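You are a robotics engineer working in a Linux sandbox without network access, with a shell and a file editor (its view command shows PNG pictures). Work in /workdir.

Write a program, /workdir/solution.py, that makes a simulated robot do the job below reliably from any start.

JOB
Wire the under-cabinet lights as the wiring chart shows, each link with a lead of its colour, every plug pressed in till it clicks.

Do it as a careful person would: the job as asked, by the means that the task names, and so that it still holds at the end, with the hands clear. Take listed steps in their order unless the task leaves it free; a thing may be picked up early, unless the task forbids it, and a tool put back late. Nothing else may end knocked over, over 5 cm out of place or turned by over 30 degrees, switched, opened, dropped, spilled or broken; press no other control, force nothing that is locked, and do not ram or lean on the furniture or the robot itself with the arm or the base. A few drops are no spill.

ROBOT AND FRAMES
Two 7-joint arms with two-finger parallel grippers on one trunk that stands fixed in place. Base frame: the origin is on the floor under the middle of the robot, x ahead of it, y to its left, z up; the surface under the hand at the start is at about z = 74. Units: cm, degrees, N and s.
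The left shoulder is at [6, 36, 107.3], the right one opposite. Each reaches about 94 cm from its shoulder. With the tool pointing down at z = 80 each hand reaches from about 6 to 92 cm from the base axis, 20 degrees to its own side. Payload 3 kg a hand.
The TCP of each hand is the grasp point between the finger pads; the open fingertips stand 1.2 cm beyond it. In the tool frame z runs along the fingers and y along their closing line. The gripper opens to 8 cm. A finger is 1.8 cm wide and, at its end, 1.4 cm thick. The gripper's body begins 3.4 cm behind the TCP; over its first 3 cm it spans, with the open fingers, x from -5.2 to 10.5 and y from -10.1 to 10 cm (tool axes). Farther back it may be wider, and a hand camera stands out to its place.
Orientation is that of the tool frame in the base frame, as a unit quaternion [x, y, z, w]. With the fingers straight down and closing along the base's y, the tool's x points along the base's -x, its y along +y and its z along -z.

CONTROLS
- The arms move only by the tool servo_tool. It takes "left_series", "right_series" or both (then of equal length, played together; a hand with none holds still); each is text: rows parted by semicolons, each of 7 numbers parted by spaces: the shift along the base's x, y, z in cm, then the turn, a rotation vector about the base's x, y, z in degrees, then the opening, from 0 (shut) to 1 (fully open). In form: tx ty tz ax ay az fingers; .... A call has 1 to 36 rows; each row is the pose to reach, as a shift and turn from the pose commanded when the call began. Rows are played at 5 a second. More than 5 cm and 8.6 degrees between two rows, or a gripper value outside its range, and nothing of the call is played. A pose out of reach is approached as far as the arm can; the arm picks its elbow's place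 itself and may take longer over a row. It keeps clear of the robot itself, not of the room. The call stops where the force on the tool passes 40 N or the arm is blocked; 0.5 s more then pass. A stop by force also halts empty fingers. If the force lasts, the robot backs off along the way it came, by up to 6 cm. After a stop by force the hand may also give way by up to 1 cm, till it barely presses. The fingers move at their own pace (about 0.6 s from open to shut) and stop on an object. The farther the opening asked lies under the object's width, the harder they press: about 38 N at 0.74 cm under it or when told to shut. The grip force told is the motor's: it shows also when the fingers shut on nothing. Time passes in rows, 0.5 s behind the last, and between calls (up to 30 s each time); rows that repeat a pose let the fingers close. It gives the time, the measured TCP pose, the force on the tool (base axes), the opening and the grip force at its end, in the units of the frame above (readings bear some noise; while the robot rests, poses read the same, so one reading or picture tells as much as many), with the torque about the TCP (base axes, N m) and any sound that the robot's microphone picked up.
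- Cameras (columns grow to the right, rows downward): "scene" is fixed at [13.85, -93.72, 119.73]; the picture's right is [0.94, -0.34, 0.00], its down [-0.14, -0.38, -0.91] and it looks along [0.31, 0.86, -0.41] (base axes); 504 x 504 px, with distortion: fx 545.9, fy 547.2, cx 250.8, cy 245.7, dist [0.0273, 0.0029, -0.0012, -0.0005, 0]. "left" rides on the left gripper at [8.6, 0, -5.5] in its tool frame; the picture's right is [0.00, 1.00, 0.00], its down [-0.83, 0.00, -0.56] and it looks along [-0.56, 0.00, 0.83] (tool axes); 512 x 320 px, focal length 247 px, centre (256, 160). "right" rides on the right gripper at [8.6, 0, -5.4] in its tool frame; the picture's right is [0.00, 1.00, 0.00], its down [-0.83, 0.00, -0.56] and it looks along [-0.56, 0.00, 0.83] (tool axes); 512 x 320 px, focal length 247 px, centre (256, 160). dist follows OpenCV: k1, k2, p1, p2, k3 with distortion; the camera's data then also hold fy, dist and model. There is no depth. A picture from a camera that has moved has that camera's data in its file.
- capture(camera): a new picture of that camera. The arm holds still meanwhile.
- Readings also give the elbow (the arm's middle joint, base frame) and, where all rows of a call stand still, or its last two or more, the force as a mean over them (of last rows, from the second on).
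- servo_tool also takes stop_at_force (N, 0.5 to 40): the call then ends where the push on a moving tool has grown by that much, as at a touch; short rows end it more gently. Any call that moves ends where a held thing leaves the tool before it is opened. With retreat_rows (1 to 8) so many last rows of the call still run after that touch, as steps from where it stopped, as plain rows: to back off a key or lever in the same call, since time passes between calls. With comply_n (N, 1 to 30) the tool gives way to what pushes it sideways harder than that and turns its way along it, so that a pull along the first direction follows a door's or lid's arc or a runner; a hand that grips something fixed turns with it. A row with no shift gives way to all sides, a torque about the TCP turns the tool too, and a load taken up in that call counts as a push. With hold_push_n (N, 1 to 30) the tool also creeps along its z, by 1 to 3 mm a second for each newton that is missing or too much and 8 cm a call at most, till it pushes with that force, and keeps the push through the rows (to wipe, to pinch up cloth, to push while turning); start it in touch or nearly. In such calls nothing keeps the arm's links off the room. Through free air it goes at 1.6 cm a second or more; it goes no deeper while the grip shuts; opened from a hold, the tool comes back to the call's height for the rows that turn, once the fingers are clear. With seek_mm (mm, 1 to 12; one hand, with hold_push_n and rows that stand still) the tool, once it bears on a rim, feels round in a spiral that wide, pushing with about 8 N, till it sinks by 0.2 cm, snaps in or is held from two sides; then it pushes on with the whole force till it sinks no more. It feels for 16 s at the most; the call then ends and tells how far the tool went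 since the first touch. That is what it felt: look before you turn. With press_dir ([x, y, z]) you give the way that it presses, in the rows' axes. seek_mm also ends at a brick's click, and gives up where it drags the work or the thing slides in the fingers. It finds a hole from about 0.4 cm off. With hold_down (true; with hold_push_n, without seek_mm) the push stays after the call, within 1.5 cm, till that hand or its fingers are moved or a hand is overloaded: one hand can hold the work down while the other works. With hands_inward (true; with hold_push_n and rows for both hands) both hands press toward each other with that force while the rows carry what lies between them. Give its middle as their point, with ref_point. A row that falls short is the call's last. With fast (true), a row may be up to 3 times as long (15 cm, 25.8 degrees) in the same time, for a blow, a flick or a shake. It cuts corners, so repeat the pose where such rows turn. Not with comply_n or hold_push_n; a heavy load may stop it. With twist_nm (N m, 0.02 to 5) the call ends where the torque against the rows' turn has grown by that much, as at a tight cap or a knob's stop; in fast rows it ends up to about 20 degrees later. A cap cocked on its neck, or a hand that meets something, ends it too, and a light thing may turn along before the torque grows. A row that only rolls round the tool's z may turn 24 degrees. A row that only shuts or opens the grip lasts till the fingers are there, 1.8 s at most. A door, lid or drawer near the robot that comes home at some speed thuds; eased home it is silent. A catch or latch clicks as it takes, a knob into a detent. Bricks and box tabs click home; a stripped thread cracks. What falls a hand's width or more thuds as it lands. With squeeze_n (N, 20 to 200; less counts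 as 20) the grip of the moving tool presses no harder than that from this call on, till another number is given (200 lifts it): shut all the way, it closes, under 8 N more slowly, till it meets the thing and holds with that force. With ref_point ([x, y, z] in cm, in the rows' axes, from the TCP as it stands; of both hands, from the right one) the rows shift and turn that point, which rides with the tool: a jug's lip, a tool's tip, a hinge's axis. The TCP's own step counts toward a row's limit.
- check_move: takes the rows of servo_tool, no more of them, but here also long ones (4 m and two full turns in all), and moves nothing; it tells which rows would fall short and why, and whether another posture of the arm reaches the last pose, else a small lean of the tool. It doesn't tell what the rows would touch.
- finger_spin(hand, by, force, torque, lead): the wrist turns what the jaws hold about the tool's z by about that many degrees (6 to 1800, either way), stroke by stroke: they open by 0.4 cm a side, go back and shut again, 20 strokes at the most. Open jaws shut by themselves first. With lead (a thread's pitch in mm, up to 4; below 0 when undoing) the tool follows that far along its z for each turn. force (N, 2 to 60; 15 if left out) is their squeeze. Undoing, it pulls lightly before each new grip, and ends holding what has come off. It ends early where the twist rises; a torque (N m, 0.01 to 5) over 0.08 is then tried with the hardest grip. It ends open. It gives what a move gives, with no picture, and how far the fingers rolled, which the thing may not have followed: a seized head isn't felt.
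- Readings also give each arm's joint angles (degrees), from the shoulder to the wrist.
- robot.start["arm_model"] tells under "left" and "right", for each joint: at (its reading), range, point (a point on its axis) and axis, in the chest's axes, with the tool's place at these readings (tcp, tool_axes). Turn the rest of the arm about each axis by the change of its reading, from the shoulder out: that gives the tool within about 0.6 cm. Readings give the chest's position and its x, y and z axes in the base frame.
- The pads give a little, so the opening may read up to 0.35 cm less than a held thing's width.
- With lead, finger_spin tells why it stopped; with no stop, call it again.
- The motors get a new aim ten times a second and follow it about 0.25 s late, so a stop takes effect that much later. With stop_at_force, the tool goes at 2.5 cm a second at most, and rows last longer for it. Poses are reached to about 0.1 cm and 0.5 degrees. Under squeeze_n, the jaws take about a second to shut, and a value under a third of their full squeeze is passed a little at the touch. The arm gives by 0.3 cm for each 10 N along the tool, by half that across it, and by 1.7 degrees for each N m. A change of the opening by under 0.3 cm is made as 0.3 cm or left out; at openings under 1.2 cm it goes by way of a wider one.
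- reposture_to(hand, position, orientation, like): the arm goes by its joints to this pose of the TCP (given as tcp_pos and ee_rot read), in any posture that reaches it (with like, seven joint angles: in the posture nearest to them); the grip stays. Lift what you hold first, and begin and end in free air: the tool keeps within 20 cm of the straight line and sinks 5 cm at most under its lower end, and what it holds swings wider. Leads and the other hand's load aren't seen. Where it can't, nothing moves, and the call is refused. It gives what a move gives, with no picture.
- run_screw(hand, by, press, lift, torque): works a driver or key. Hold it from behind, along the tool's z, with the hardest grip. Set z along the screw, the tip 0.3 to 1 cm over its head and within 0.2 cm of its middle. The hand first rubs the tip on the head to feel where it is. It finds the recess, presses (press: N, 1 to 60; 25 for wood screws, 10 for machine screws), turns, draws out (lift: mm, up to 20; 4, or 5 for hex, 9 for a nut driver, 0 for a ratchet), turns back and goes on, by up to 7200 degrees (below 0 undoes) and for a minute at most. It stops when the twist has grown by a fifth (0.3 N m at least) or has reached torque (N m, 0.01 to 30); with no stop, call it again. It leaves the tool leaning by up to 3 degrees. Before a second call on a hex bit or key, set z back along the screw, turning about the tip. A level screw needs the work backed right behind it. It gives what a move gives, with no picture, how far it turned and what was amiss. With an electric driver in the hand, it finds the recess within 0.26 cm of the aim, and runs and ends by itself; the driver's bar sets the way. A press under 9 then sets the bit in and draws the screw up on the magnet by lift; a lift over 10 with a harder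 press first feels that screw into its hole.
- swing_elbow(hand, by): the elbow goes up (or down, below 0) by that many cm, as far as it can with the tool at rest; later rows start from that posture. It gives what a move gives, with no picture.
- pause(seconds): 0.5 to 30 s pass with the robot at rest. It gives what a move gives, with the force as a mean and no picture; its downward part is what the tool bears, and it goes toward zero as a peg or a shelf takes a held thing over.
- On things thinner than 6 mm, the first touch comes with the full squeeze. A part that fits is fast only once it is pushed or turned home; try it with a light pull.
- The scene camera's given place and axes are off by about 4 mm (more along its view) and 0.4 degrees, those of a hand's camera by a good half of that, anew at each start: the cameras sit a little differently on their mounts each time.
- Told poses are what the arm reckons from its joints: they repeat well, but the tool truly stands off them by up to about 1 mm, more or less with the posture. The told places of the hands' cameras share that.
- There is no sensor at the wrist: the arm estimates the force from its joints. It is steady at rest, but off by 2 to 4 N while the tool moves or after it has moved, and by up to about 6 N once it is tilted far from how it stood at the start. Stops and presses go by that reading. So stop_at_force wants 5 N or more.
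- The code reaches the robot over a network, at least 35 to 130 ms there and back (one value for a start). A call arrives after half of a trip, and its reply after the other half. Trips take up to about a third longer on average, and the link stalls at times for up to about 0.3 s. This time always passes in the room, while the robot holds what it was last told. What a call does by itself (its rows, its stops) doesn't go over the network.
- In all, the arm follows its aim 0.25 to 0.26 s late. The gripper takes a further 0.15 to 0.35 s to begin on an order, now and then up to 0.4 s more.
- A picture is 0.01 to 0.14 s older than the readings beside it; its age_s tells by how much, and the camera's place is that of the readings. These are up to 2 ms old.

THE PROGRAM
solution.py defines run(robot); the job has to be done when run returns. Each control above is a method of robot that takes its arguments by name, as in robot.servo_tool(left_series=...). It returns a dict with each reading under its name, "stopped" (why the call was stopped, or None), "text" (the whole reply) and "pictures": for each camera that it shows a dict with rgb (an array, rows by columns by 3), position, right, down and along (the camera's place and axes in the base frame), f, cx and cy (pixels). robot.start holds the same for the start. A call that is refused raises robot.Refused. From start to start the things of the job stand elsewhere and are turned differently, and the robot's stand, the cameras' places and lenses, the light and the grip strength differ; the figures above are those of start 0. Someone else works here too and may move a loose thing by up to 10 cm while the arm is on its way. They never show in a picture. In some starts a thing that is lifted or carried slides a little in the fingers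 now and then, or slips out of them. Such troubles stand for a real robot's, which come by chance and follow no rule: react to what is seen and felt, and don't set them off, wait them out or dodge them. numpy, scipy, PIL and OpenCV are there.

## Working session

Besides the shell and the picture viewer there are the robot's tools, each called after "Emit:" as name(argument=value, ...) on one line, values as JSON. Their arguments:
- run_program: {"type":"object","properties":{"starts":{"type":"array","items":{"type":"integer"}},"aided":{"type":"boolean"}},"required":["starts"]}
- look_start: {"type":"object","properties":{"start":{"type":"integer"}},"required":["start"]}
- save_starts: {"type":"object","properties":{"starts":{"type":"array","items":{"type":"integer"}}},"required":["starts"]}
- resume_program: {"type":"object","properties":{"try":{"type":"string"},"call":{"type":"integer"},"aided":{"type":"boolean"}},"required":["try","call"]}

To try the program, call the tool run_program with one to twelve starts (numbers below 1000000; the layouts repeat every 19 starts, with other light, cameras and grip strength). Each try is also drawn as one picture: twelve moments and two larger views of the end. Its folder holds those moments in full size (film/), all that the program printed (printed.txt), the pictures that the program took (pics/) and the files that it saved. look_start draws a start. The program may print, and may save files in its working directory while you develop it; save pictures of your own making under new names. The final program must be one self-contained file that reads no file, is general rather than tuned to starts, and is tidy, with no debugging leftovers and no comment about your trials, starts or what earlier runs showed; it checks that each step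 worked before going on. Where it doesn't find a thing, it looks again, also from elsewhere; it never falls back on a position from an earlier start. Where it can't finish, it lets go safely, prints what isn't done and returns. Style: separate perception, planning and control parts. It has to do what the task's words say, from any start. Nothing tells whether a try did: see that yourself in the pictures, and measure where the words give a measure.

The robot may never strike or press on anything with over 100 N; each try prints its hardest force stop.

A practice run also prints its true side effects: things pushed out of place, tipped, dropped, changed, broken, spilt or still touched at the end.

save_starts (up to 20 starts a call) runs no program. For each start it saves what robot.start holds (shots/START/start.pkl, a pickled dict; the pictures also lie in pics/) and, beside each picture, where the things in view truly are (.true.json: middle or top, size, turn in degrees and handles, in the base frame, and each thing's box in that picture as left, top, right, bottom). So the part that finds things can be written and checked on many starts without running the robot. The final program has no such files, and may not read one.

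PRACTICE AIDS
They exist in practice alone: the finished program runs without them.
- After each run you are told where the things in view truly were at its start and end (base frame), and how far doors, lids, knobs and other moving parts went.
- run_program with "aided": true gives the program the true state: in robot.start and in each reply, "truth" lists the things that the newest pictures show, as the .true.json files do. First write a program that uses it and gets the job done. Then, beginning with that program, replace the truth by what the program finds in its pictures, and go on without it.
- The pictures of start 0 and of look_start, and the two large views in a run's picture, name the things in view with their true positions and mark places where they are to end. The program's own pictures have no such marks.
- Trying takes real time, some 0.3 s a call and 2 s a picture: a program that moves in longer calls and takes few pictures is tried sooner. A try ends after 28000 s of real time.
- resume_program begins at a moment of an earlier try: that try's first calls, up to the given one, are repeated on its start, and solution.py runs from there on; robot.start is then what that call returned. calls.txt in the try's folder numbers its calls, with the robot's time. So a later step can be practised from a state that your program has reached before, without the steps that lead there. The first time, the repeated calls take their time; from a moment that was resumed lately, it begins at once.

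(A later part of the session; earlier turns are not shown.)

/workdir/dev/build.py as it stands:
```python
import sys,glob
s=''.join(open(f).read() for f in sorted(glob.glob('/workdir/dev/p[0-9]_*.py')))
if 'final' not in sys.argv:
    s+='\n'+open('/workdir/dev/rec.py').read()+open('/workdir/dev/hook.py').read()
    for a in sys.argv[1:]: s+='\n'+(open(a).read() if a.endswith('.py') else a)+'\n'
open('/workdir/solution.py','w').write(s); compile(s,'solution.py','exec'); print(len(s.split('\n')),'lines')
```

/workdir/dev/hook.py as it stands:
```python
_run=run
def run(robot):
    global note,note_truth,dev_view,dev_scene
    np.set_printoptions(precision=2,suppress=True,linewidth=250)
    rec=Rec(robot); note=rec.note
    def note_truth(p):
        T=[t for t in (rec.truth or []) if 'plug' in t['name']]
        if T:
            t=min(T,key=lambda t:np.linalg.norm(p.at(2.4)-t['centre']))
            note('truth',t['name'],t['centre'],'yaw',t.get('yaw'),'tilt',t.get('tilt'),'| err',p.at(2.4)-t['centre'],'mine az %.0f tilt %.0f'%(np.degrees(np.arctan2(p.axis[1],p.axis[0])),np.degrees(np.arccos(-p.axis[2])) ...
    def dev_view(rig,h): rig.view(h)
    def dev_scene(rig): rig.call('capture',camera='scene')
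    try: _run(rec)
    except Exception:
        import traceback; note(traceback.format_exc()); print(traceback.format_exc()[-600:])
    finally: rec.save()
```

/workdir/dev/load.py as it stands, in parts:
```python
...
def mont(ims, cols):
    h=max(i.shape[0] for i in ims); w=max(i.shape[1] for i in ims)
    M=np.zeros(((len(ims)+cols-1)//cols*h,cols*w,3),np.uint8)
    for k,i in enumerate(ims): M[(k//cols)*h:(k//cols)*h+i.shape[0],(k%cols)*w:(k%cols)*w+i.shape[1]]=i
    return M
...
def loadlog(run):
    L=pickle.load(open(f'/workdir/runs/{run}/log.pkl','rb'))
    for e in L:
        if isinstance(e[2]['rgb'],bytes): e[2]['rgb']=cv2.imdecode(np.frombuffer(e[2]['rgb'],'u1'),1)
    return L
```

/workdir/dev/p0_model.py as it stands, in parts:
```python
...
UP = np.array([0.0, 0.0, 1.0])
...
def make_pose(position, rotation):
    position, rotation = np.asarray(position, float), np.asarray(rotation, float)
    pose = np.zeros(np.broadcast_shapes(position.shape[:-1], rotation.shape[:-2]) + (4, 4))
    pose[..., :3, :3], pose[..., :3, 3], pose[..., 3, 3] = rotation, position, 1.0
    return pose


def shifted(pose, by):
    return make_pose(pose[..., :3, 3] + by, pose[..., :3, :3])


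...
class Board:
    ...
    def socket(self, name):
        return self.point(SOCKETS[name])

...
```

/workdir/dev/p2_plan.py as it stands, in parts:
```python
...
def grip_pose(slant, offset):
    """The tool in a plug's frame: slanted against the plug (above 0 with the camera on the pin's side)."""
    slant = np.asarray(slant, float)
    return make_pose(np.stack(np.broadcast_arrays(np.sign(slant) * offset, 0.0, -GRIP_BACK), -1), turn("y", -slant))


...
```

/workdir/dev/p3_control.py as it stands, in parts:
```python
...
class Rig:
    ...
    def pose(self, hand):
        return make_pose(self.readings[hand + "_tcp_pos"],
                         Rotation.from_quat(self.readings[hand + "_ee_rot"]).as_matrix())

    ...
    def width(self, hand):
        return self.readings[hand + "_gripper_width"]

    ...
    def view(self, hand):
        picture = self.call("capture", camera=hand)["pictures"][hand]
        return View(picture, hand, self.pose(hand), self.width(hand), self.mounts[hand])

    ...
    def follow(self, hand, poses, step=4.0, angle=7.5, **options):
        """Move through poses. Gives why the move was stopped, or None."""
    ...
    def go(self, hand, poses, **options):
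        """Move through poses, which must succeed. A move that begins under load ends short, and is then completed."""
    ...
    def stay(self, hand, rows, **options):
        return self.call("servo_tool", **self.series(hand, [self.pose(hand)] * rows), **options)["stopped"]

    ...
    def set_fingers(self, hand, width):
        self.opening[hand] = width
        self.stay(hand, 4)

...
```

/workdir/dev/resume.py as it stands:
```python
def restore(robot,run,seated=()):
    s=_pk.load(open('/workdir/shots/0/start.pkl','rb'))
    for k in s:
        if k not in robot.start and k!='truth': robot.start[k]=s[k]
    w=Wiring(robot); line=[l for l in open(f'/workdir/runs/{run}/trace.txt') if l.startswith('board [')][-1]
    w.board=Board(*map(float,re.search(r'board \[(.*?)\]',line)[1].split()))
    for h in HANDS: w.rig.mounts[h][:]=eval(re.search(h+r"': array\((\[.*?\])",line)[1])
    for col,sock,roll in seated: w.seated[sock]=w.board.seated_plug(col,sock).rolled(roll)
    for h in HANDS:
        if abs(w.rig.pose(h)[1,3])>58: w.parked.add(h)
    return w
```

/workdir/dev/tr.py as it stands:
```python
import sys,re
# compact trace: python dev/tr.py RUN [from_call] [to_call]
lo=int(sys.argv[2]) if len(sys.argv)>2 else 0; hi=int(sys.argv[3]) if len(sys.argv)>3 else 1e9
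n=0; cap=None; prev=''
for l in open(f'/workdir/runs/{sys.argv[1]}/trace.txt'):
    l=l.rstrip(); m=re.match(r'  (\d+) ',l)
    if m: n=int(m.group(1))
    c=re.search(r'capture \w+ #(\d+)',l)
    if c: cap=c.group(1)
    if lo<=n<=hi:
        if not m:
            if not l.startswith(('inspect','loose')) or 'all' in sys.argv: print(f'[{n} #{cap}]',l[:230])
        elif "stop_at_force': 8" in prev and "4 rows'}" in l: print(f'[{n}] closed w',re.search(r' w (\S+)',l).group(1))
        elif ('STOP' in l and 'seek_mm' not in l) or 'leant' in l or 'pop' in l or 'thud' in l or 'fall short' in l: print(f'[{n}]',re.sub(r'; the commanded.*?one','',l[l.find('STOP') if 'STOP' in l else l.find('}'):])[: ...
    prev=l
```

View /workdir/tmp/v.png

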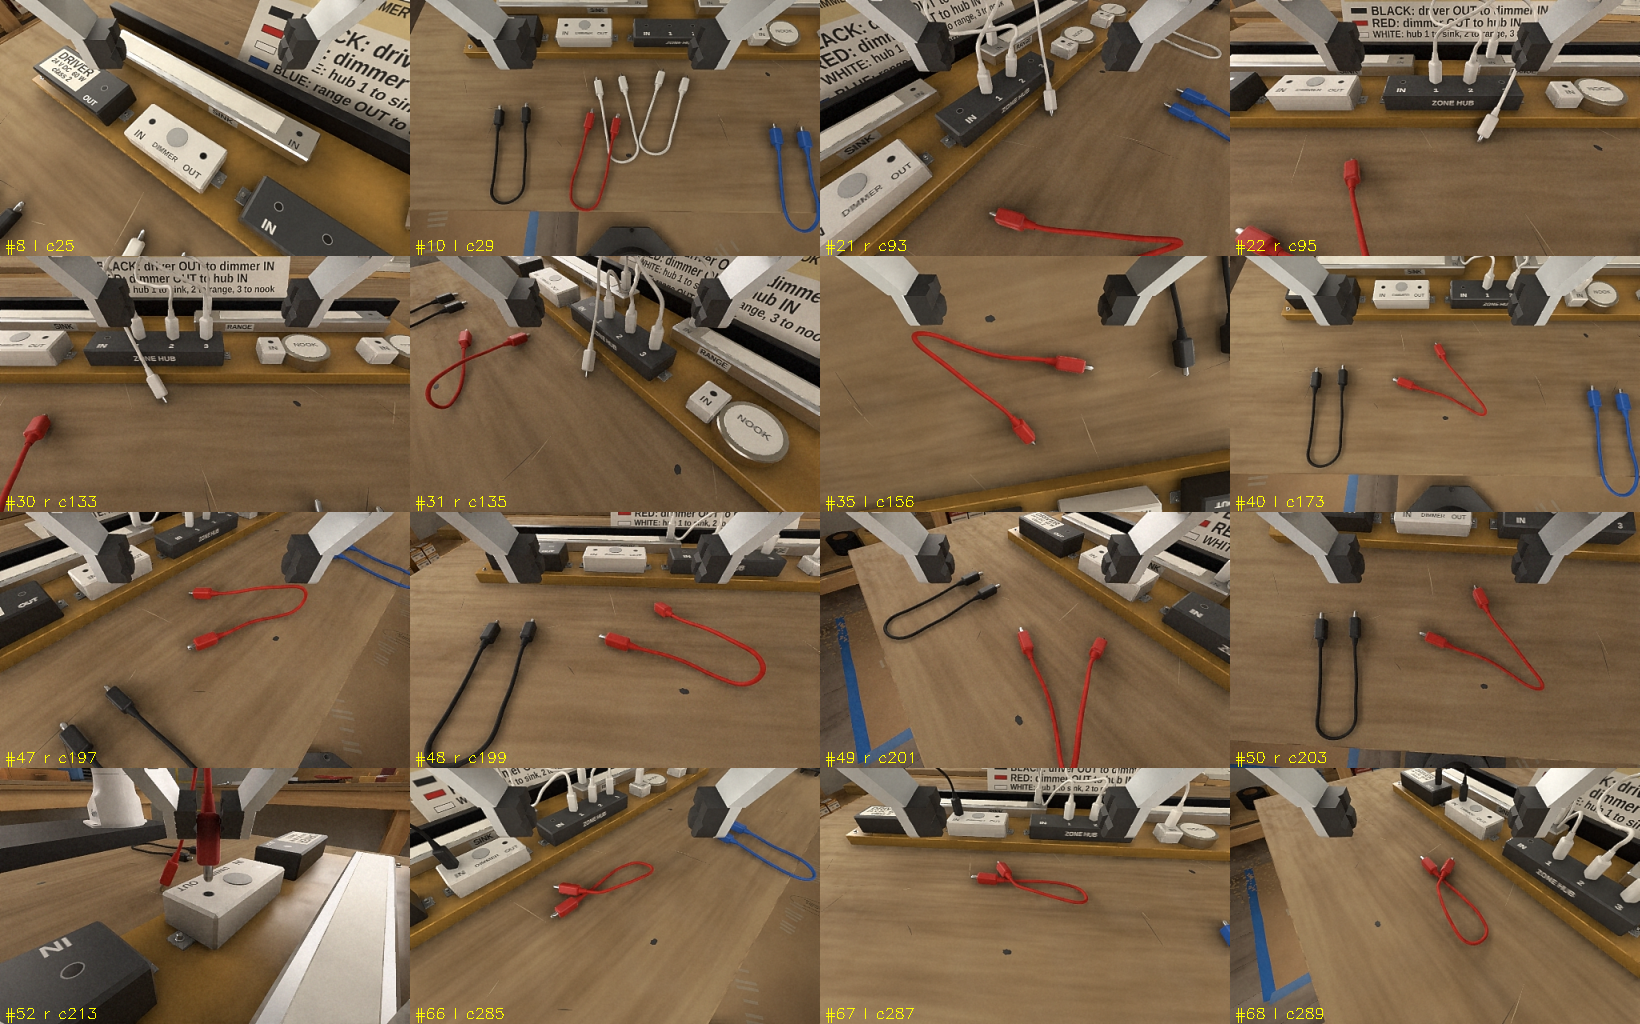

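```bash
cd /workdir && cp dev/old/v015/p0_model.py dev/p0_model.py && cp dev/old/v015/p2_plan.py dev/p2_plan.py && python dev/st.py 015 "teth and slant<=42" | cut -c1-170; python dev/tr.py 015_start53 40 90 | cut -c1-220
```

```text
T 54 296 dimmer OUT r 2.0 sl -90 -0.93 dr 0  w 0.25 tilt None  
T 54 508 dimmer OUT l 1.9 sl -90 -0.93 dr 0  w 0.27 tilt None  
T 54 565 dimmer OUT r 9.1 sl -75 -0.93 dr 0 t90/90 w 1.2 tilt 0 dx 0.09 dz -0.16 S
T 54 795 dimmer OUT l 8.8 sl -75 -0.93 dr 180 t90/90 w 1.2 tilt 0 dx 0.12 dz -0.07 S
T 53 297 driver OUT r 2.7 sl -72 -0.93 dr 0 t46/42 w 1.22 tilt 6 dx -0.02 dz -0.16 S
T 55 246 dimmer OUT r 2.2 sl -72 -0.93 dr 15 t51/51 w 1.22 tilt 5 dx 0.15 dz -0.23 S
T 55 285 driver OUT l 3.3 sl -72 -0.93 dr 0 t35/36 w 1.22 tilt 1 dx 0.14 dz -0.12 S
T 58 182 dimmer OUT r 2.2 sl -72 -0.93 dr 15 t52/53 w 1.2 tilt 4 dx 0.32 dz -0.33 S
T 59 240 driver OUT r 3.2 sl -72 -0.93 dr 15 t41/35 w 1.22 tilt 5 dx -0.00 dz -0.02 S
T 60 177 driver OUT r 3.1 sl -72 -0.93 dr 75 t50/49 w 1.19 tilt 5 dx 0.19 dz -0.07 S
T 50 223 driver OUT l 3.4 sl -60 -0.93 dr 15 t50/48 w 1.22 tilt 6 dx 0.22 dz -0.13 S
T 54 207 dimmer OUT r 5.0 sl 28 0.93 dr 90 t74/73 w 1.2 tilt 18 dx -0.03 dz -0.93 Srrrrr the right hand did not arrive: i
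T 50 64 hub 2 l 3.7 sl 34 0.93 dr 165 t50/51 w 1.24 tilt 1 dx 0.47 dz -0.56 S
T 50 102 hub 1 r 1.9 sl 34 0.93 dr 165 t32/32 w 1.24 tilt 8 dx -0.14 dz -0.14 SR
T 51 66 hub 2 l 2.4 sl 34 0.93 dr 180 t51/51 w 1.26 tilt 3 dx -0.24 dz -0.22 S
T 51 108 hub 1 r 2.0 sl 34 0.93 dr 165 t39/38 w 1.23 tilt 9 dx -0.40 dz -0.21 SrrrrR
T 52 58 hub 2 l 2.6 sl 34 0.93 dr 165 t51/52 w 1.68 tilt 1 dx -0.07 dz -0.26 S
T 52 99 hub 1 r 3.0 sl 34 0.93 dr 90 t51/52 w 1.25 tilt 4 dx 0.19 dz -0.23 ssSrrrrr the plug does not go home
T 52 136 hub 1 l 2.9 sl 34 0.93 dr 105 t25/27 w 1.25 tilt 1 dx 0.12 dz -0.01 S
T 53 65 hub 2 l 2.0 sl 34 0.93 dr 180  w 1.22 tilt None  
T 53 86 hub 2 l 2.4 sl 34 0.93 dr 165 t42/43 w 1.19 tilt 14 dx -0.63 dz -0.20 Srrrr the left hand did not arrive: it
T 53 130 hub 2 r 2.7 sl 34 0.93 dr 0  w 1.22 tilt None  
T 53 151 hub 2 r 2.4 sl 34 0.93 dr 0  w 1.7 tilt None  
T 53 173 hub 2 l 3.3 sl 34 0.55 dr 135  w 1.29 tilt None  
T 53 206 hub 2 r 2.6 sl 34 0.93 dr 0  w 1.73 tilt None  
T 53 376 hub 2 r 4.5 sl 34 0.93 dr 0  w 1.73 tilt None  
T 53 397 hub 2 r 2.9 sl 34 0.93 dr 0  w 1.7 tilt None  
T 53 431 hub 2 r 3.8 sl 34 0.93 dr 0  w 1.7 tilt None  
T 53 463 hub 2 r 3.1 sl 34 0.93 dr 0  w 1.67 tilt None  
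T 53 495 hub 2 r 3.2 sl 34 0.93 dr 0  w 1.7 tilt None  
T 53 529 hub 2 r 3.5 sl 34 0.93 dr 0  w 1.67 tilt -1  
T 54 65 hub 2 r 3.0 sl 34 0.93 dr 90 t51/51 w 1.22 tilt 8 dx -0.29 dz 0.10 S
T 54 103 hub 1 r 2.4 sl 34 0.93 dr 180 t47/47 w 1.22 tilt 1 dx 0.31 dz -0.45 S
T 54 591 dimmer OUT l 7.4 sl 34 0.93 dr 90  w 1.6 tilt None  
T 54 717 dimmer OUT l 8.4 sl 34 0.55 dr 45  w 1.22 tilt None  
T 54 819 dimmer OUT l 5.5 sl 34 0.93 dr 0  w 1.6 tilt None  
T 54 841 dimmer OUT r 5.8 sl 34 0.93 dr 0  w 1.24 tilt None  
T 54 864 dimmer OUT r 5.6 sl 34 0.93 dr 0  w 1.24 tilt None  
T 54 928 dimmer OUT l 10.1 sl 34 0.93 dr 90  w 1.7 tilt None  
T 54 949 dimmer OUT l 8.1 sl 34 0.55 dr 45  w 1.24 tilt None  
T 54 970 dimmer OUT l 7.3 sl 34 0.55 dr 45  w 1.3 tilt None  
T 54 1012 dimmer OUT l 9.7 sl 34 0.55 dr 45  w 1.7 tilt None  
T 54 1033 dimmer OUT l 9.2 sl 34 0.93 dr 90  w 1.68 tilt None  
T 55 60 hub 2 r 3.8 sl 34 0.93 dr 105 t50/50 w 1.22 tilt 7 dx 0.18 dz -0.38 S
T 55 101 hub 1 r 3.6 sl 34 0.55 dr 135 t43/43 w 1.69 tilt 5 dx 0.51 dz -0.59 SrrrrrrrrSrrrrr the right hand did not arrive: i
T 55 144 hub 1 r 2.8 sl 34 0.93 dr 90 t43/44 w 1.22 tilt 1 dx 0.05 dz -0.17 S
T 56 65 hub 2 l 1.9 sl 34 0.93 dr 165 t46/45 w 1.2 tilt 10 dx -0.26 dz -0.17 S
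T 56 110 hub 1 r 3.0 sl 34 0.93 dr 105 t50/51 w 1.23 tilt 1 dx 0.34 dz -0.48 S
T 56 236 driver OUT l 3.6 sl 34 0.93 dr 165 t50/46 w 1.23 tilt 4 dx 0.19 dz -0.31 S
T 57 60 hub 2 l 2.6 sl 34 0.93 dr 165 t50/51 w 1.25 tilt 0 dx 0.39 dz -0.49 S
T 57 106 hub 1 l 3.1 sl 34 0.55 dr 135  w 1.73 tilt None  
T 57 127 hub 1 l 2.3 sl 34 0.93 dr 105 t34/33 w 1.23 tilt 10 dx -0.32 dz -0.12 Srrrrr the left hand did not arrive: it
T 57 160 hub 1 l 3.2 sl 34 0.93 dr 75 t20/20 w 1.25 tilt 1 dx -0.12 dz -0.25 S
T 58 62 hub 2 l 3.2 sl 34 0.93 dr 180 t50/51 w 1.22 tilt 1 dx 0.20 dz -0.44 S
T 58 101 hub 1 r 2.7 sl 34 0.93 dr 105 t47/48 w 1.22 tilt 6 dx -0.11 dz -0.17 S
T 59 59 hub 2 r 2.7 sl 34 0.93 dr 180 t51/50 w 1.24 tilt 9 dx -0.29 dz -0.08 SR
T 59 102 hub 1 r 3.1 sl 34 0.93 dr 90 t50/50 w 1.24 tilt 5 dx 0.40 dz -0.44 S
T 60 60 hub 2 r 4.7 sl 34 0.93 dr 105 t51/51 w 1.19 tilt 8 dx -0.46 dz -0.06 S
T 60 100 hub 1 r 3.5 sl 34 0.93 dr 90 t50/52 w 1.22 tilt 0 dx 0.60 dz -0.55 S
T 61 63 hub 2 r 2.4 sl 34 0.93 dr 180 t51/51 w 1.22 tilt 9 dx -0.29 dz 0.05 SrrrrR
T 61 111 hub 1 r 2.9 sl 34 0.93 dr 90 t51/51 w 1.25 tilt 1 dx 0.34 dz -0.40 S
T 61 240 driver OUT l 2.8 sl 34 0.93 dr 165 t39/37 w 1.25 tilt 3 dx 0.06 dz -0.20 S
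T 51 193 driver OUT r 1.3 sl 42 0.93 dr 180 t51/48 w 1.23 tilt 4 dx -0.14 dz -0.03 S
T 51 278 hub 3 l 1.6 sl 42 0.93 dr 105 t50/51 w 1.26 tilt 2 dx -0.21 dz -0.15 S
T 52 196 hub 3 l 0.9 sl 42 0.93 dr 180 t51/51 w 1.25 tilt 2 dx -0.31 dz -0.08 S
T 52 276 driver OUT r 1.5 sl 42 0.93 dr 180 t51/47 w 1.25 tilt 4 dx 0.06 dz -0.01 S
T 52 316 corner IN r 2.0 sl 42 0.93 dr 180 t2/49 w 1.25 tilt -1  S
T 53 258 dimmer OUT l 1.6 sl 42 0.93 dr 180 t51/52 w 1.22 tilt 3 dx -0.10 dz -0.08 S
T 54 271 driver OUT l 2.3 sl 42 0.93 dr 165 t51/50 w 1.22 tilt 2 dx -0.23 dz -0.09 S
T 54 612 dimmer OUT l 7.8 sl 42 0.93 dr 90  w 1.24 tilt None  
T 54 633 dimmer OUT l 7.7 sl 42 0.93 dr 90  w 1.6 tilt None  
T 54 654 dimmer OUT l 7.8 sl 42 0.93 dr 90  w 1.62 tilt None  
T 54 675 dimmer OUT l 7.3 sl 42 0.93 dr 90  w 1.57 tilt None  
T 54 696 dimmer OUT l 7.3 sl 42 0.93 dr 90  w 1.24 tilt None  
T 54 886 dimmer OUT l 7.0 sl 42 0.55 dr 45  w 1.24 tilt None  
T 54 907 dimmer OUT l 7.1 sl 42 0.55 dr 45  w 1.7 tilt None  
T 54 991 dimmer OUT l 8.6 sl 42 0.93 dr 90  w 1.68 tilt None  
T 54 1054 dimmer OUT l 8.5 sl 42 0.93 dr 90  w 1.7 tilt -1  
T 56 194 dimmer OUT l 1.5 sl 42 0.93 dr 180 t51/52 w 1.23 tilt 1 dx -0.12 dz -0.10 S
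T 57 256 dimmer OUT l 1.6 sl 42 0.93 dr 105 t51/48 w 1.25 tilt 5 dx 0.20 dz -0.06 S
T 57 335 corner IN r 1.9 sl 42 0.93 dr 180 t3/48 w 1.25 tilt -1  S
T 58 142 hub 3 l 1.1 sl 42 0.93 dr 180 t50/49 w 1.2 tilt 4 dx -0.36 dz -0.12 S
T 58 220 driver OUT l 2.7 sl 42 0.93 dr 165 t48/48 w 1.22 tilt 5 dx -0.26 dz -0.20 S
T 59 145 hub 3 l 1.6 sl 42 0.93 dr 105 t50/50 w 1.24 tilt 1 dx -0.08 dz -0.28 S
[40 #11] hover [-0.1  -0.15 -0.  ] [ 0.   -0.03  0.  ] 0.86 0.86 1.0
[40 #11] truth white barrel plug [55.5, -5.5, 74.6] yaw -88.0 tilt 90 | err [-0.17 -0.02  0.22] mine az 2 tilt 90
[43] closed w 1.22
[47 #12] seek 0.0 [-0.12  0.04 -2.87] radial -0.11 w 1.22 True True
[50 #12] ===== ('white', 'hub 2', 'range IN') 0
[60 #16] free [([-2.4, -7.4, 1.5], [-0.57, 0.54, -0.62], 52, 0.99), ([-6.7, 5.0, 0.7], [1.0, -0.09, 0.01], 3, 0.98), ([-6.2, 9.5, 0.7], [0.99, -0.11, 0.03], -7, 0.94), ([-12.2, -18.9, 6.3], [-0.36, 0.85, 0.39], 39, 0.67)
[60 #16] truth white barrel plug [57.7, -1.5, 75.6] yaw 70.0 tilt 51 | err [0.07 0.03 0.15] mine az 136 tilt 52
[60 #16] TURN [-0.79 -0.62  0.  ]
[64 #16] transfer left 2.05 slant 34 offset 0.93 droll 180 grasp z [ 0.34 -0.44 -0.83] end z [-0.21 -0.52 -0.83] 19 goal y [-0.93  0.37  0.  ]
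[68] closed w 1.22
[72 #16] ===== ('white', 'hub 2', 'range IN') 1
[82 #20] free [([-6.6, 4.9, 0.7], [0.99, -0.1, 0.01], 3, 0.97), ([-6.2, 9.4, 0.7], [0.99, -0.12, 0.04], -7, 0.94), ([-4.0, -4.3, 1.8], [0.05, -0.69, -0.73], 24, 0.86), ([-12.2, -18.9, 6.3], [-0.31, 0.86, 0.4], 39, 0.63)]
[82 #20] truth white barrel plug [56.1, 1.7, 75.8] yaw -15.0 tilt 42 | err [0.04 0.02 0.27] mine az -86 tilt 43
[85 #20] transfer left 2.41 slant 34 offset 0.93 droll 165 grasp z [ 0.37 -0.23 -0.9 ] end z [ 0.55  0.1  -0.83] 45 goal y [ 0.42 -0.91  0.  ]
[87 #21] hover [0.01 0.01 0.05] [ 0.  0. -0.] 0.89 0.99 1.0
[87 #21] truth white barrel plug [56.1, 1.7, 75.8] yaw -15.0 tilt 42 | err [0.05 0.03 0.31] mine az -85 tilt 43
[90] closed w 1.19
```

```bash
cd /workdir && cat tmp/e2.py; grep -E "^  (6[0-9]|7[0-9]) " runs/015_start53/trace.txt | cut -c1-330
```

```text
def _run(robot):
    w=restore(robot,'015_start60',[('white','hub 2',0)]); rig=w.rig
    g=w.grasp
    def grasp(hand,frame,grip):
        tool=frame@grip
        rig.opening[hand] = APPROACH_WIDTH
        rig.go(hand, [backed_off(frame, tool, distance) for distance in (6.0, 3.0)], step=2.0)
        rig.view(hand)
        rig.follow(hand, [tool], step=0.5, stop_at_force=8)
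        note('expected',to_inner(tool,[to_outer(frame,[(0,0,-2.4)])[0]]))
        rig.view(hand)
        rig.set_fingers(hand, 0.0)
        rig.view(hand)
    w.grasp=grasp
    w.advance(LINKS[0])
  60 capture right #16
  61 servo_tool {'right_series': '4 rows'} t=124/206 [58.02, 3.43, 105.96] w 7.99 F [-2.1, -1.6, -0.9] q [30, 34, 4, 69, 11, 96, 33] 
  62 reposture_to {'hand': 'right', 'position': [32.0, -62.0, 112.0], 'orientation': [0.4, 0.9, 0.0, 0.0], 'like': [-45.0, -25.0, 0.0, 140.0, 0.0, 60.0, 0.0]} t=127/212 [31.98, -62.05, 112.01] w 7.99 F [0.8, 0.7, 0.3] q [-46, -34, 1, 144, 0, 70, 0] 
  63 reposture_to {'hand': 'left', 'position': [58.0, 10.4, 106.0], 'orientation': [0.4, 0.9, -0.1, 0.3], 'like': [-67.4, -48.6, 79.3, 129.3, 86.3, 61.8, -80.6]} t=130/216 [58.03, 10.43, 106.04] w 7.99 F [0.3, 0.9, -0.2] q [-67, -45, 80, 129, 84, 59, -80] 
  64 check_move {'left_series': '6 rows'} every row is in reach
  65 servo_tool {'left_series': '6 rows'} t=132/219 [58.47, 10.35, 84.8] w 7.99 F [0.8, 0.8, 0.5] q [-87, -54, 112, 128, 113, 51, -101] 
  66 servo_tool {'left_series': '4 rows'} t=133/221 [61.76, 6.31, 82.1] w 2.86 F [0.2, 1.3, 0.0] q [-92, -60, 117, 118, 114, 50, -96] 
  67 servo_tool {'left_series': '7 rows', 'stop_at_force': 8} t=135/222 [63.38, 4.08, 80.67] w 2.86 F [0.7, 1.0, -0.1] q [-95, -64, 119, 112, 115, 49, -94] 
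  68 servo_tool {'left_series': '4 rows'} t=137/226 [63.38, 4.08, 80.68] w 1.22 F [0.4, 0.5, -0.1] q [-95, -64, 119, 112, 115, 49, -94] 
  69 servo_tool {'left_series': '24 rows', 'stop_at_force': 20} t=142/244 [64.22, 4.25, 80.67] w 1.22 F [-4.6, -2.9, 0.3] q [-113, -68, 117, 94, 94, 86, -135] 
  70 servo_tool {'left_series': '4 rows'} t=144/247 [64.22, 4.26, 80.67] w 2.24 F [-0.4, -0.7, 0.4] q [-113, -68, 117, 94, 94, 86, -135] 
  71 servo_tool {'left_series': '5 rows', 'stop_at_force': 12} t=147/250 [66.37, 9.28, 83.5] w 2.24 F [0.5, -0.5, 0.2] q [-117, -66, 115, 93, 90, 90, -137] 
  72 servo_tool {'left_series': '8 rows'} t=150/251 [57.99, 9.28, 105.99] w 2.24 F [1.6, -0.7, 0.5] q [-93, -46, 90, 108, 74, 99, -129] 
  73 reposture_to {'hand': 'left', 'position': [54.6, 7.6, 106.0], 'orientation': [0.4, 0.9, -0.0, 0.0], 'like': [111.7, 37.0, -93.4, 116.7, 42.7, 68.2, -49.7]} t=156/258 [54.67, 7.57, 105.99] w 2.24 F [0.8, 0.9, 1.0] q [112, 35, -93, 117, 40, 67, -49] 
  74 check_move {'left_series': '7 rows'} every row is in reach
  75 servo_tool {'left_series': '5 rows'} t=158/261 [54.57, 7.61, 89.5] w 7.99 F [0.4, 0.8, 0.7] q [97, 41, -69, 123, 56, 50, -57] 
  76 capture left #17
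  77 servo_tool {'left_series': '7 rows'} t=160/263 [51.54, 3.39, 88.35] w 7.99 F [0.8, 0.7, 0.2] q [110, 52, -73, 126, 65, 46, -4] 
  78 capture left #18
  79 servo_tool {'left_series': '7 rows'} t=163/266 [54.46, -0.48, 89.45] w 7.99 F [-0.2, 0.2, -0.4] q [102, 60, -75, 111, 62, 64, 51] 
```

```bash
cd /workdir && p(){ echo "## $1"; awk -v a=$2 -v b=$3 '{ if ($1+0>0) n=$1+0; if (n>=a && n<=b) print }' runs/015_start$1/trace.txt | sed -E "s/ q \[[^]]*\]//; s/servo_tool //; s/'(left|right)_series': //; s/, 'press_dir': \[0, 0, -1\]//" | cut -c1-260; }; p 53 90 104; p 57 131 145; p 52 103 118; p 55 105 128
```

```text
## 53
  90 {'4 rows'} t=189/319 [55.56, 1.65, 77.08] w 1.19 F [1.0, -0.1, -0.3] 
  91 {'21 rows'} t=194/332 [71.07, -1.2, 82.9] w 1.19 F [1.4, 0.7, -0.9] 
  92 capture left #22
  93 {'3 rows', 'hold_push_n': 25, 'seek_mm': 6} t=203/357 [70.63, -1.25, 79.75] w 1.19 F [1.1, 0.1, -0.9] STOP stopped in row 3 (left hand): it sank and bears again, or is held from two sides; the commanded pose is now the measured one the left tool went sinc
seek 0.0 [-0.44 -0.05 -3.15] radial 0.44 w 1.19 True False
  94 {'5 rows', 'hold_push_n': 30} t=205/361 [70.58, -1.3, 79.45] w 1.19 F [-7.0, 5.6, 25.5] 
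rock 0.0 False
  95 {'10 rows', 'hold_push_n': 25} t=208/368 [70.79, -1.33, 79.42] w 1.22 F [-16.6, 6.0, 25.4] 
rock 10.0 False
  96 {'7 rows', 'hold_push_n': 25} t=210/375 [70.97, -1.31, 79.52] w 1.22 F [-19.1, 5.2, 24.3] 
rock 15.0 False
  97 {'12 rows', 'hold_push_n': 30} t=212/388 [70.72, -1.31, 79.33] w 1.22 F [-3.3, 6.2, 30.3] 
rock 0.0 False
  98 {'6 rows'} t=214/393 [70.27, -1.22, 81.25] w 1.22 F [1.5, 1.6, -1.5] 
  99 {'21 rows'} t=219/406 [55.63, 1.65, 82.65] w 1.22 F [0.6, 1.0, -0.4] 
  100 {'8 rows', 'stop_at_force': 8} t=221/412 [55.51, 1.61, 79.08] w 1.22 F [0.9, 1.1, -0.5] 
  101 {'4 rows'} t=223/416 [55.51, 1.61, 79.09] w 2.21 F [0.8, 1.1, -0.6] 
  102 {'5 rows', 'stop_at_force': 12} t=226/420 [52.24, 0.18, 83.89] w 2.21 F [0.6, 1.3, -0.9] 
  103 {'7 rows'} t=228/423 [52.25, 0.25, 106.05] w 2.21 F [0.5, 1.8, -0.5] 
SETBACK the left hand did not arrive: it fell short
  104 capture scene #23
===== ('white', 'hub 2', 'range IN') 2
## 57
  131 {'4 rows'} t=281/489 [46.76, -12.5, 77.14] w 1.23 F [-1.2, 1.0, 0.4] 
  132 {'21 rows'} t=286/502 [60.98, -1.79, 82.72] w 1.23 F [-0.1, 1.0, 0.0] 
  133 capture left #30
  134 {'3 rows', 'hold_push_n': 25, 'seek_mm': 6} t=304/563 [60.31, -1.72, 80.35] w 1.23 F [-2.6, 0.9, 8.9]  the left tool went since the first touch: [-0.66, 0.11, -0.4]
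seek 0.0 [-0.67  0.07 -2.37] radial 0.68 w 1.23 True False
  135 {'5 rows', 'hold_push_n': 30} t=306/568 [60.38, -1.78, 79.97] w 1.2 F [-6.4, 5.5, 28.2] 
rock 0.0 False
  136 {'7 rows', 'hold_push_n': 25} t=308/573 [60.58, -1.77, 79.97] w 1.23 F [-9.4, 5.8, 24.0] 
rock 5.0 False
  137 {'7 rows', 'hold_push_n': 25} t=310/578 [60.76, -1.83, 80.08] w 1.23 F [-16.2, 7.0, 24.2] 
rock 10.0 False
  138 {'7 rows', 'hold_push_n': 25} t=312/584 [61.02, -1.9, 79.98] w 1.25 F [-14.0, 5.1, 24.1] 
rock 15.0 False
  139 {'12 rows', 'hold_push_n': 30} t=315/597 [60.61, -1.8, 79.64] w 1.25 F [0.3, 3.3, 29.2] 
rock 0.0 False
  140 {'5 rows'} t=316/603 [60.11, -1.51, 81.35] w 1.25 F [-1.9, -0.2, -0.4] 
  141 {'21 rows'} t=321/617 [46.78, -12.52, 82.73] w 1.23 F [-0.6, -0.1, 1.2] 
  142 {'8 rows', 'stop_at_force': 8} t=323/624 [46.8, -12.49, 79.11] w 1.23 F [-1.8, -0.6, 0.5] 
  143 {'4 rows'} t=325/627 [46.8, -12.5, 79.11] w 2.23 F [-1.8, -0.7, 0.6] 
  144 {'5 rows', 'stop_at_force': 12} t=328/630 [43.18, -12.2, 83.87] w 2.23 F [-0.1, 0.8, 0.3] 
  145 {'7 rows'} t=330/631 [43.96, -12.15, 106.06] w 2.23 F [-1.4, 1.2, -0.3] 
SETBACK the left hand did not arrive: it fell short
## 52
  103 {'4 rows'} t=227/418 [47.05, -12.91, 76.65] w 1.25 F [-0.9, -0.4, 1.4] 
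  104 {'21 rows'} t=232/437 [60.78, -1.9, 82.73] w 1.25 F [-0.1, 1.2, 0.4] 
  105 capture right #26
  106 {'3 rows', 'hold_push_n': 25, 'seek_mm': 6} t=250/493 [61.43, -2.15, 80.95] w 1.25 F [0.5, 4.4, 6.0]  the right tool went since the first touch: [0.64, -0.25, -0.14]
seek 0.0 [ 0.65 -0.25 -1.78] radial -0.68 w 1.25 False False
  107 {'4 rows'} t=251/498 [60.1, -2.07, 82.44] w 1.25 F [0.5, -0.2, 0.3] 
  108 {'3 rows', 'hold_push_n': 25, 'seek_mm': 6} t=269/549 [60.76, -2.24, 80.94] w 1.25 F [0.6, 5.4, 8.3]  the right tool went since the first touch: [0.58, -0.18, -0.03]
seek 0.7 [-0.02 -0.34 -1.79] radial -0.03 w 1.25 False False
  109 {'3 rows'} t=270/552 [61.43, -2.27, 82.31] w 1.25 F [-1.0, 0.5, 2.1] 
  110 {'3 rows', 'hold_push_n': 25, 'seek_mm': 6} t=282/576 [61.67, -2.08, 80.63] w 1.25 F [3.0, 2.6, 0.2] STOP stopped in row 3 (right hand): it sank and bears again, or is held from two sides; the commanded pose is now the measured one the right tool went si
seek -0.7 [ 0.89 -0.18 -2.1 ] radial -0.9 w 1.25 True False
  111 {'5 rows', 'hold_push_n': 30} t=283/579 [61.7, -2.02, 80.47] w 1.25 F [-3.6, -2.6, 29.2] 
rock -0.0 False
  112 {'7 rows', 'hold_push_n': 25} t=285/583 [61.93, -2.07, 80.46] w 1.25 F [-4.3, -1.1, 25.3] 
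rock 5.0 False
  113 {'7 rows', 'hold_push_n': 25} t=287/588 [62.19, -2.13, 80.46] w 1.25 F [-7.2, -2.4, 26.1] 
rock 10.0 False
  114 {'7 rows', 'hold_push_n': 25} t=289/593 [62.45, -2.12, 80.42] w 1.25 F [-9.6, -3.7, 25.3] 
rock 15.0 False
  115 {'12 rows', 'hold_push_n': 30} t=292/601 [62.1, -2.14, 80.3] w 1.25 F [5.6, -3.6, 29.9] 
rock -0.0 False
  116 {'22 rows'} t=297/616 [46.67, -12.88, 81.09] w 1.29 F [-0.6, 0.7, 2.5] 
  117 {'6 rows', 'stop_at_force': 8} t=299/623 [47.03, -12.89, 78.69] w 1.29 F [2.0, 0.0, 2.8] 
  118 {'4 rows'} t=300/628 [47.02, -12.9, 78.69] w 2.18 F [2.0, 0.1, 2.8] 
## 55
  105 {'4 rows'} t=225/427 [58.92, 3.18, 76.81] w 1.69 F [-1.2, 2.1, 2.2] 
  106 {'21 rows'} t=230/440 [71.46, 13.1, 82.79] w 1.69 F [1.4, -0.2, -0.9] 
  107 capture right #26
  108 {'3 rows', 'hold_push_n': 25, 'seek_mm': 6} t=249/505 [71.91, 13.55, 80.89] w 1.3 F [3.6, 3.0, 15.6]  the right tool went since the first touch: [0.4, 0.5, -0.51]
seek 0.0 [ 0.45  0.45 -1.9 ] radial -0.37 w 1.3 True False
  109 {'5 rows', 'hold_push_n': 30} t=251/511 [71.96, 13.58, 80.83] w 1.3 F [0.4, -2.5, 30.1] 
rock -0.0 False
  110 {'7 rows', 'hold_push_n': 25} t=253/519 [71.74, 13.6, 80.92] w 1.3 F [5.3, 0.2, 23.7] 
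rock -5.0 False
  111 {'7 rows', 'hold_push_n': 25} t=255/526 [71.46, 13.66, 81.02] w 1.3 F [5.7, -0.9, 26.4] 
rock -10.0 False
  112 {'7 rows', 'hold_push_n': 25} t=257/535 [71.19, 13.68, 81.1] w 1.3 F [7.1, -0.1, 24.9] 
rock -15.0 False
  113 {'15 rows', 'hold_push_n': 25} t=260/548 [72.23, 13.52, 80.64] w 1.3 F [2.5, -0.1, 23.7] 
rock 5.0 False
  114 {'7 rows', 'hold_push_n': 25} t=262/556 [72.64, 13.46, 80.35] w 1.3 F [4.1, 1.5, 23.9] 
rock 10.0 False
  115 {'7 rows', 'hold_push_n': 25} t=264/564 [72.98, 13.37, 79.93] w 1.3 F [6.9, 1.8, 22.9] 
rock 15.0 False
  116 {'12 rows', 'hold_push_n': 30} t=265/569 [72.89, 13.22, 79.26] w 1.3 F [-0.8, -1.7, 3.0] STOP stopped in row 3 (right hand): the force on the tool passed its limit at 84 N (the readings are from after the stop); the commanded pose is now the measured one
rock -0.0 False
  117 {'7 rows'} t=267/577 [70.74, 13.29, 82.81] w 1.3 F [-0.4, -0.5, 0.2] 
  118 {'3 rows', 'hold_push_n': 25, 'seek_mm': 6} t=279/632 [70.14, 13.42, 79.37] w 1.3 F [1.7, 0.1, 1.2] STOP stopped in row 3 (right hand): it sank and bears again, or is held from two sides; the commanded pose is now the measured one the right tool went sin
seek 0.7 [-1.32  0.32 -3.42] radial 1.35 w 1.3 True False
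  119 {'5 rows', 'hold_push_n': 30} t=281/639 [70.14, 13.44, 79.36] w 1.3 F [-7.5, -10.6, 29.9] 
rock 0.0 False
  120 {'7 rows', 'hold_push_n': 25} t=283/650 [70.31, 13.45, 79.33] w 1.3 F [-9.7, -9.1, 23.9] 
rock 5.0 False
  121 {'7 rows', 'hold_push_n': 25} t=285/660 [70.53, 13.56, 79.32] w 1.3 F [-11.1, -7.6, 24.4] 
rock 10.0 False
  122 {'7 rows', 'hold_push_n': 25} t=286/665 [70.69, 13.55, 79.29] w 1.3 F [1.1, -1.8, 0.0] STOP stopped in row 4 (right hand): the force on the tool passed its limit at 40 N (the readings are from after the stop); the commanded pose is now the measured one
rock 15.0 False
  123 {'12 rows', 'hold_push_n': 30} t=289/678 [70.32, 13.62, 79.34] w 1.3 F [4.8, -8.8, 29.2] 
rock 0.0 False
  124 {'6 rows'} t=291/686 [71.71, 13.01, 80.84] w 1.3 F [-2.0, 2.0, 0.8] 
  125 {'21 rows'} t=296/702 [58.96, 3.24, 82.56] w 1.3 F [0.9, 1.6, 0.2] 
  126 {'8 rows', 'stop_at_force': 8} t=298/711 [58.91, 3.17, 78.81] w 1.3 F [1.5, -0.3, 0.4] 
  127 {'4 rows'} t=299/714 [58.9, 3.16, 78.81] w 2.2 F [1.8, -0.4, 0.1] 
  128 {'5 rows', 'stop_at_force': 12} t=302/718 [56.44, 2.15, 84.16] w 2.2 F [1.9, -0.1, -1.5] 
```

```bash
cd /workdir && cat > tmp/e3.py <<'E'
def _run(robot):
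    w=restore(robot,'015_start53',[('white','hub 2',0)]); rig=w.rig; h='left'; rig.opening[h]=0
    def show(t): print(t,rig.pose(h)[:3,3].round(2),rig.pose(h)[:3,2].round(2),rig.readings[h+'_contact_force'],rig.readings[h+'_wrist_torque'],rig.width(h),rig.sounds)
    show('start')
    try:
        s=rig.stay(h,15,hold_push_n=28,press_dir=[0,0,-1],comply_n=2); show(s); print(rig.readings['text'][:600])
    except Setback as e: print(e)
    rig.view(h)
    for k in range(8):
        if rig.sounds: break
        F=np.array(rig.readings[h+'_contact_force'])*[1,1,0]
        rig.follow(h,[shifted(rig.pose(h),np.clip(F*0.03,-.25,.25))]*5,hold_push_n=28,press_dir=[0,0,-1]); show(k)
    rig.view(h)
    # pull out
    rig.stay(h,3); show('stay')
    for k in range(6):
        s=rig.follow(h,[shifted(rig.pose(h),1.5*UP)],step=0.3); show(s)
        if 'pop' in rig.sounds: break
    rig.view(h)
E
python dev/build.py dev/resume.py tmp/e3.py
```

```text
1721 lines
```

Emit:
resume_program(try="015_start53", call=93, aided=true)

```text
start 53: the program ran to its end; ended at 231 s after 19 calls; force stops 0; side effects: ul white3 lead a is still touched; picture: runs/017_start53/film.png
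truly, at the start (base frame, cm): black link lead middle [37.2, 40.4, 74.3]; black barrel plug middle [45.8, 41.9, 74.6], turned -95.0 degrees; black barrel plug middle [45.4, 37.4, 74.6], turned -95.0 degrees; red link lead middle [40.7, 25.7, 74.3]; red barrel plug middle [48.7, 29.1, 74.6], turned -82.0 degrees; red barrel plug middle [49.4, 24.6, 74.6], turned -82.0 degrees; white link lead middle [45.3, 14.1, 74.3]; white barrel plug middle [53.9, 15.4, 74.6], turned -96.0 degrees; white barrel plug middle [53.4, 10.9, 74.6], turned -96.0 degrees; white link lead middle [47.0, -3.5, 74.3]; white barrel plug middle [55.4, -1.0, 74.6], turned -88.0 degrees; white barrel plug middle [55.5, -5.5, 74.6], turned -88.0 degrees; white link lead middle [42.4, -18.0, 74.3]; white barrel plug middle [50.6, -21.1, 74.6], turned -125.0 degrees; white barrel plug middle [48.0, -24.8, 74.6], turned -125.0 degrees; blue link lead middle [47.1, -11.1, 74.3]
truly, at the end (base frame, cm): black link lead middle [37.2, 40.4, 74.3]; black barrel plug middle [45.8, 41.9, 74.6], turned -95.0 degrees; black barrel plug middle [45.4, 37.4, 74.6], turned -95.0 degrees; red link lead middle [40.7, 25.7, 74.3]; red barrel plug middle [48.7, 29.1, 74.6], turned -82.0 degrees; red barrel plug middle [49.4, 24.6, 74.6], turned -82.0 degrees; white link lead middle [45.3, 14.1, 74.3]; white barrel plug middle [53.9, 15.4, 74.6], turned -96.0 degrees; white barrel plug middle [53.4, 10.9, 74.6], turned -96.0 degrees; white link lead middle [70.1, -1.3, 86.4]; white barrel plug middle [72.0, -0.6, 87.0], turned -81.0 degrees; white barrel plug middle [63.9, 3.4, 79.8], turned -22.0 degrees; white link lead middle [42.4, -18.0, 74.3]; white barrel plug middle [50.6, -21.1, 74.6], turned -125.0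 degrees; white barrel plug middle [48.0, -24.8, 74.6], turned -125.0 degrees; blue link lead middle [47.1, -11.1, 74.3]
start [70.61 -1.25 79.74] [ 0.65  0.15 -0.74] [1.1, 0.1, -0.9] [0.13, -0.16, -0.04] 1.19 []
None [70.37 -1.25 79.31] [ 0.66  0.13 -0.74] [-0.1, 2.7, 28.6] [-0.13, -0.08, 0.17] 1.19 []
time_s: 206.9
left_tcp_pos: [70.37, -1.25, 79.31]
left_ee_rot: [-0.078, 0.93, 0.04, 0.356]
left_contact_force: [-0.1, 2.7, 28.6]
left_mean force: [-1.08, 2.33, 24.4]
left_wrist_torque: [-0.13, -0.08, 0.17]
left_gripper_width: 1.19
left_finger_force: 26.1
left_joint angles: [-95.8, -81.5, 120.8, 91.6, 62.7, 18.4, 22.3]
left_elbow: [16.29, 5.01, 107.81]
right_tcp_pos: [31.92, -61.98, 111.99]
right_ee_rot: [0.383, 0.924, -0.001, 0.001]
right_contact_force: [0.5, 1.8, 0.0]
right_mean force: [0.48, 1.93, -0.03]
right_wrist_torque: [-0.49, -0.11, -0.06]
right_gripper_width: 7.99
right_finger_force: 
0 [70.37 -1.25 79.31] [ 0.66  0.13 -0.74] [-0.4, 0.5, 27.8] [-0.16, -0.12, -0.01] 1.19 []
1 [70.37 -1.25 79.31] [ 0.66  0.13 -0.74] [-0.4, 0.2, 27.7] [-0.14, -0.11, 0.0] 1.19 []
2 [70.37 -1.25 79.31] [ 0.66  0.13 -0.74] [-0.8, 0.8, 29.6] [-0.17, -0.1, -0.02] 1.19 []
3 [70.37 -1.25 79.31] [ 0.66  0.13 -0.74] [-0.3, 0.4, 27.7] [-0.15, -0.1, -0.02] 1.19 []
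4 [70.37 -1.25 79.31] [ 0.66  0.13 -0.74] [-0.3, 0.5, 27.8] [-0.21, -0.1, -0.03] 1.19 []
5 [70.37 -1.24 79.3 ] [ 0.66  0.13 -0.74] [1.5, -1.2, 29.0] [-0.17, -0.11, 0.0] 1.19 []
6 [70.37 -1.25 79.31] [ 0.66  0.13 -0.74] [-0.5, 0.7, 27.5] [-0.19, -0.09, -0.06] 1.19 []
7 [70.37 -1.25 79.31] [ 0.66  0.13 -0.74] [-0.4, 0.5, 27.7] [-0.21, -0.1, -0.01] 1.19 []
stay [70.37 -1.25 79.31] [ 0.66  0.13 -0.74] [-0.6, 0.5, 27.6] [-0.18, -0.12, -0.03] 1.19 []
None [70.37 -1.24 79.32] [ 0.65  0.13 -0.75] [5.5, -4.8, 1.9] [-0.15, -0.1, -0.13] 1.19 []
None [70.27 -0.98 80.62] [ 0.65  0.14 -0.75] [1.8, 1.9, -1.7] [-0.01, 0.12, -0.21] 1.19 []
None [70.27 -0.97 82.17] [ 0.65  0.14 -0.75] [0.7, 1.5, -2.1] [-0.05, -0.11, -0.16] 1.19 []
None [70.25 -0.96 83.7 ] [ 0.64  0.14 -0.75] [0.8, 2.1, -2.2] [-0.2, -0.13, -0.2] 1.19 []
None [70.21 -0.98 85.17] [ 0.64  0.14 -0.75] [1.3, 1.8, -1.6] [0.01, 0.03, -0.21] 1.19 []
None [70.26 -0.88 86.66] [ 0.64  0.14 -0.75] [0.1, 1.4, -0.9] [-0.09, -0.13, -0.19] 1.19 []
```

```bash
cd /workdir && grep -A1 -E "capture|servo" runs/017_start53/trace.txt | grep -E "near" | head; python - <<'E'
exec(open('/workdir/dev/load.py').read())
L=loadlog('017_start53'); L0=loadlog('015_start53')
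ims=[np.ascontiguousarray(e[2]['rgb'][::-1,::-1,::-1]) for e in [L0[21],L0[22]]+L]
cv2.imwrite('tmp/v.png',mont(ims,3))
E
grep -E "^  93 " runs/015_start53/trace.txt
```

```text
    near [72.1, -1.0, 79.7] yaw -80.0 tilt 4 in tool [-1.56 -0.05  0.88]
    near [72.1, -1.0, 79.7] yaw -80.0 tilt 4 in tool [-1.56 -0.05  0.88]
    near [72.1, -1.0, 79.7] yaw -80.0 tilt 4 in tool [-1.56 -0.05  0.88]
    near [72.0, -1.0, 79.7] yaw -80.0 tilt 4 in tool [-1.49 -0.03  0.81]
    near [72.0, -1.0, 79.7] yaw -80.0 tilt 4 in tool [-1.49 -0.03  0.81]
    near [72.0, -1.0, 79.7] yaw -80.0 tilt 4 in tool [-1.49 -0.03  0.81]
    near [72.0, -1.0, 79.7] yaw -80.0 tilt 4 in tool [-1.49 -0.03  0.81]
    near [72.0, -1.0, 79.7] yaw -80.0 tilt 4 in tool [-1.49 -0.04  0.81]
    near [72.0, -1.0, 79.7] yaw -80.0 tilt 4 in tool [-1.49 -0.03  0.81]
    near [72.0, -1.0, 79.7] yaw -80.0 tilt 4 in tool [-1.49 -0.03  0.81]
  93 servo_tool {'left_series': '3 rows', 'hold_push_n': 25, 'seek_mm': 6, 'press_dir': [0, 0, -1]} t=203/357 [70.63, -1.25, 79.75] w 1.19 F [1.1, 0.1, -0.9] q [-96, -82, 120, 91, 61, 20, 23] STOP stopped in row 3 (left hand): it sank and bears again, or is held from two sides; the commanded pose is now the measured one the left tool went since the first touch: [-0.5, -0.12, -1.23]
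```

View /workdir/tmp/v.png

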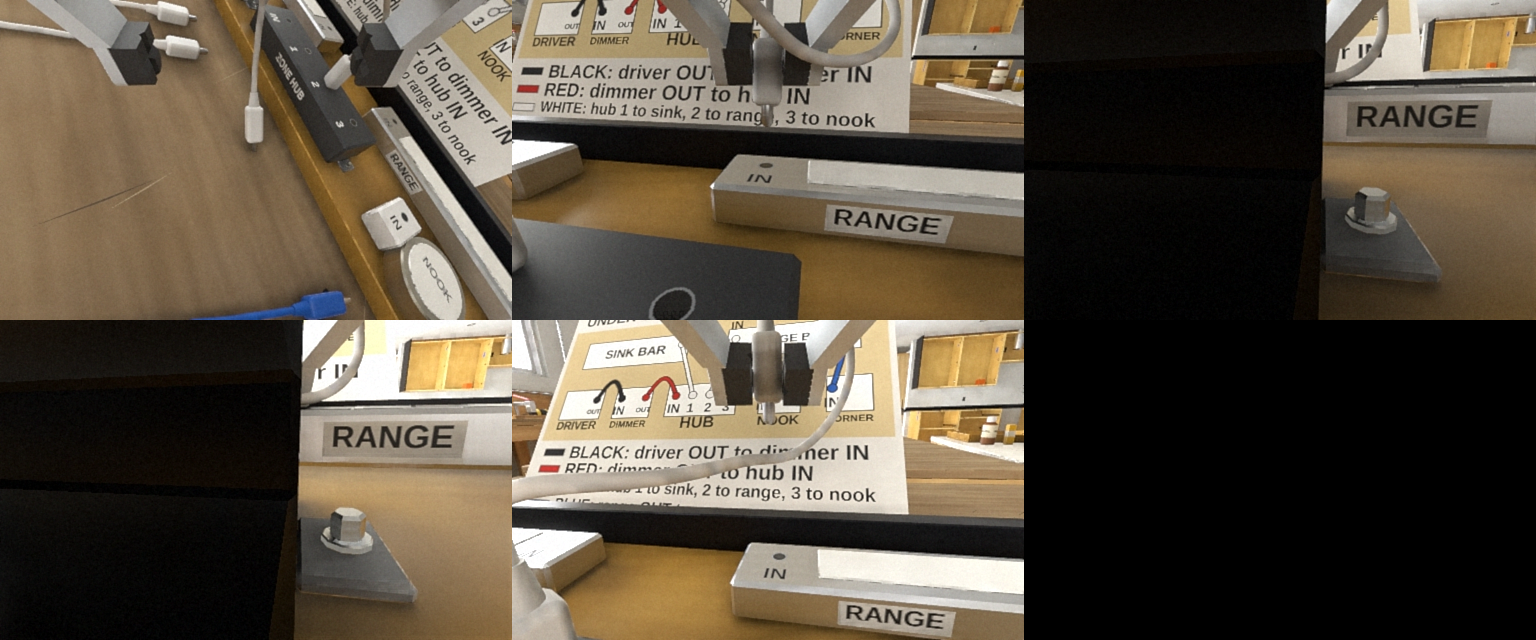

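```bash
cd /workdir && cat > tmp/e3.py <<'E'
def exp(robot,run,h,sock,hub,overcall):
    w=restore(robot,run,[('white',hub,0)]); rig=w.rig; rig.opening[h]=0
    def show(t): print(t,rig.pose(h)[:3,3].round(2),rig.pose(h)[:3,2].round(2),rig.readings[h+'_contact_force'],rig.width(h),rig.sounds)
    L=_pk.load(open(f'/workdir/runs/{run}/log.pkl','rb')); st=[e for e in L if e[0]==str(overcall)][0][3]
    over=make_pose(st[h+'_tcp_pos'],Rotation.from_quat(st[h+'_ee_rot']).as_matrix())
    frame=over@np.linalg.inv(grip_pose(34,0.93)); frame[:3,3]=w.board.socket(sock)-0.5*UP
    show('start')
    rig.set_fingers(h,2.2); show('open')
    rig.go(h,[frame@grip_pose(34,0.6)],step=0.4,angle=2); show('moved')
    rig.set_fingers(h,0); show('shut')
    s=rig.stay(h,10,hold_push_n=28,press_dir=[0,0,-1]); show(s)
    rig.view(h)
    rig.stay(h,3); show('stay')
    for k in range(4):
        s=rig.follow(h,[shifted(rig.pose(h),1.5*UP)],step=0.3); show(s)
        if 'pop' in rig.sounds: break
    rig.view(h)
E
python dev/build.py dev/resume.py tmp/e3.py "def _run(r): exp(r,'015_start53','left','range IN','hub 2',92)"
```

```text
1721 lines
```

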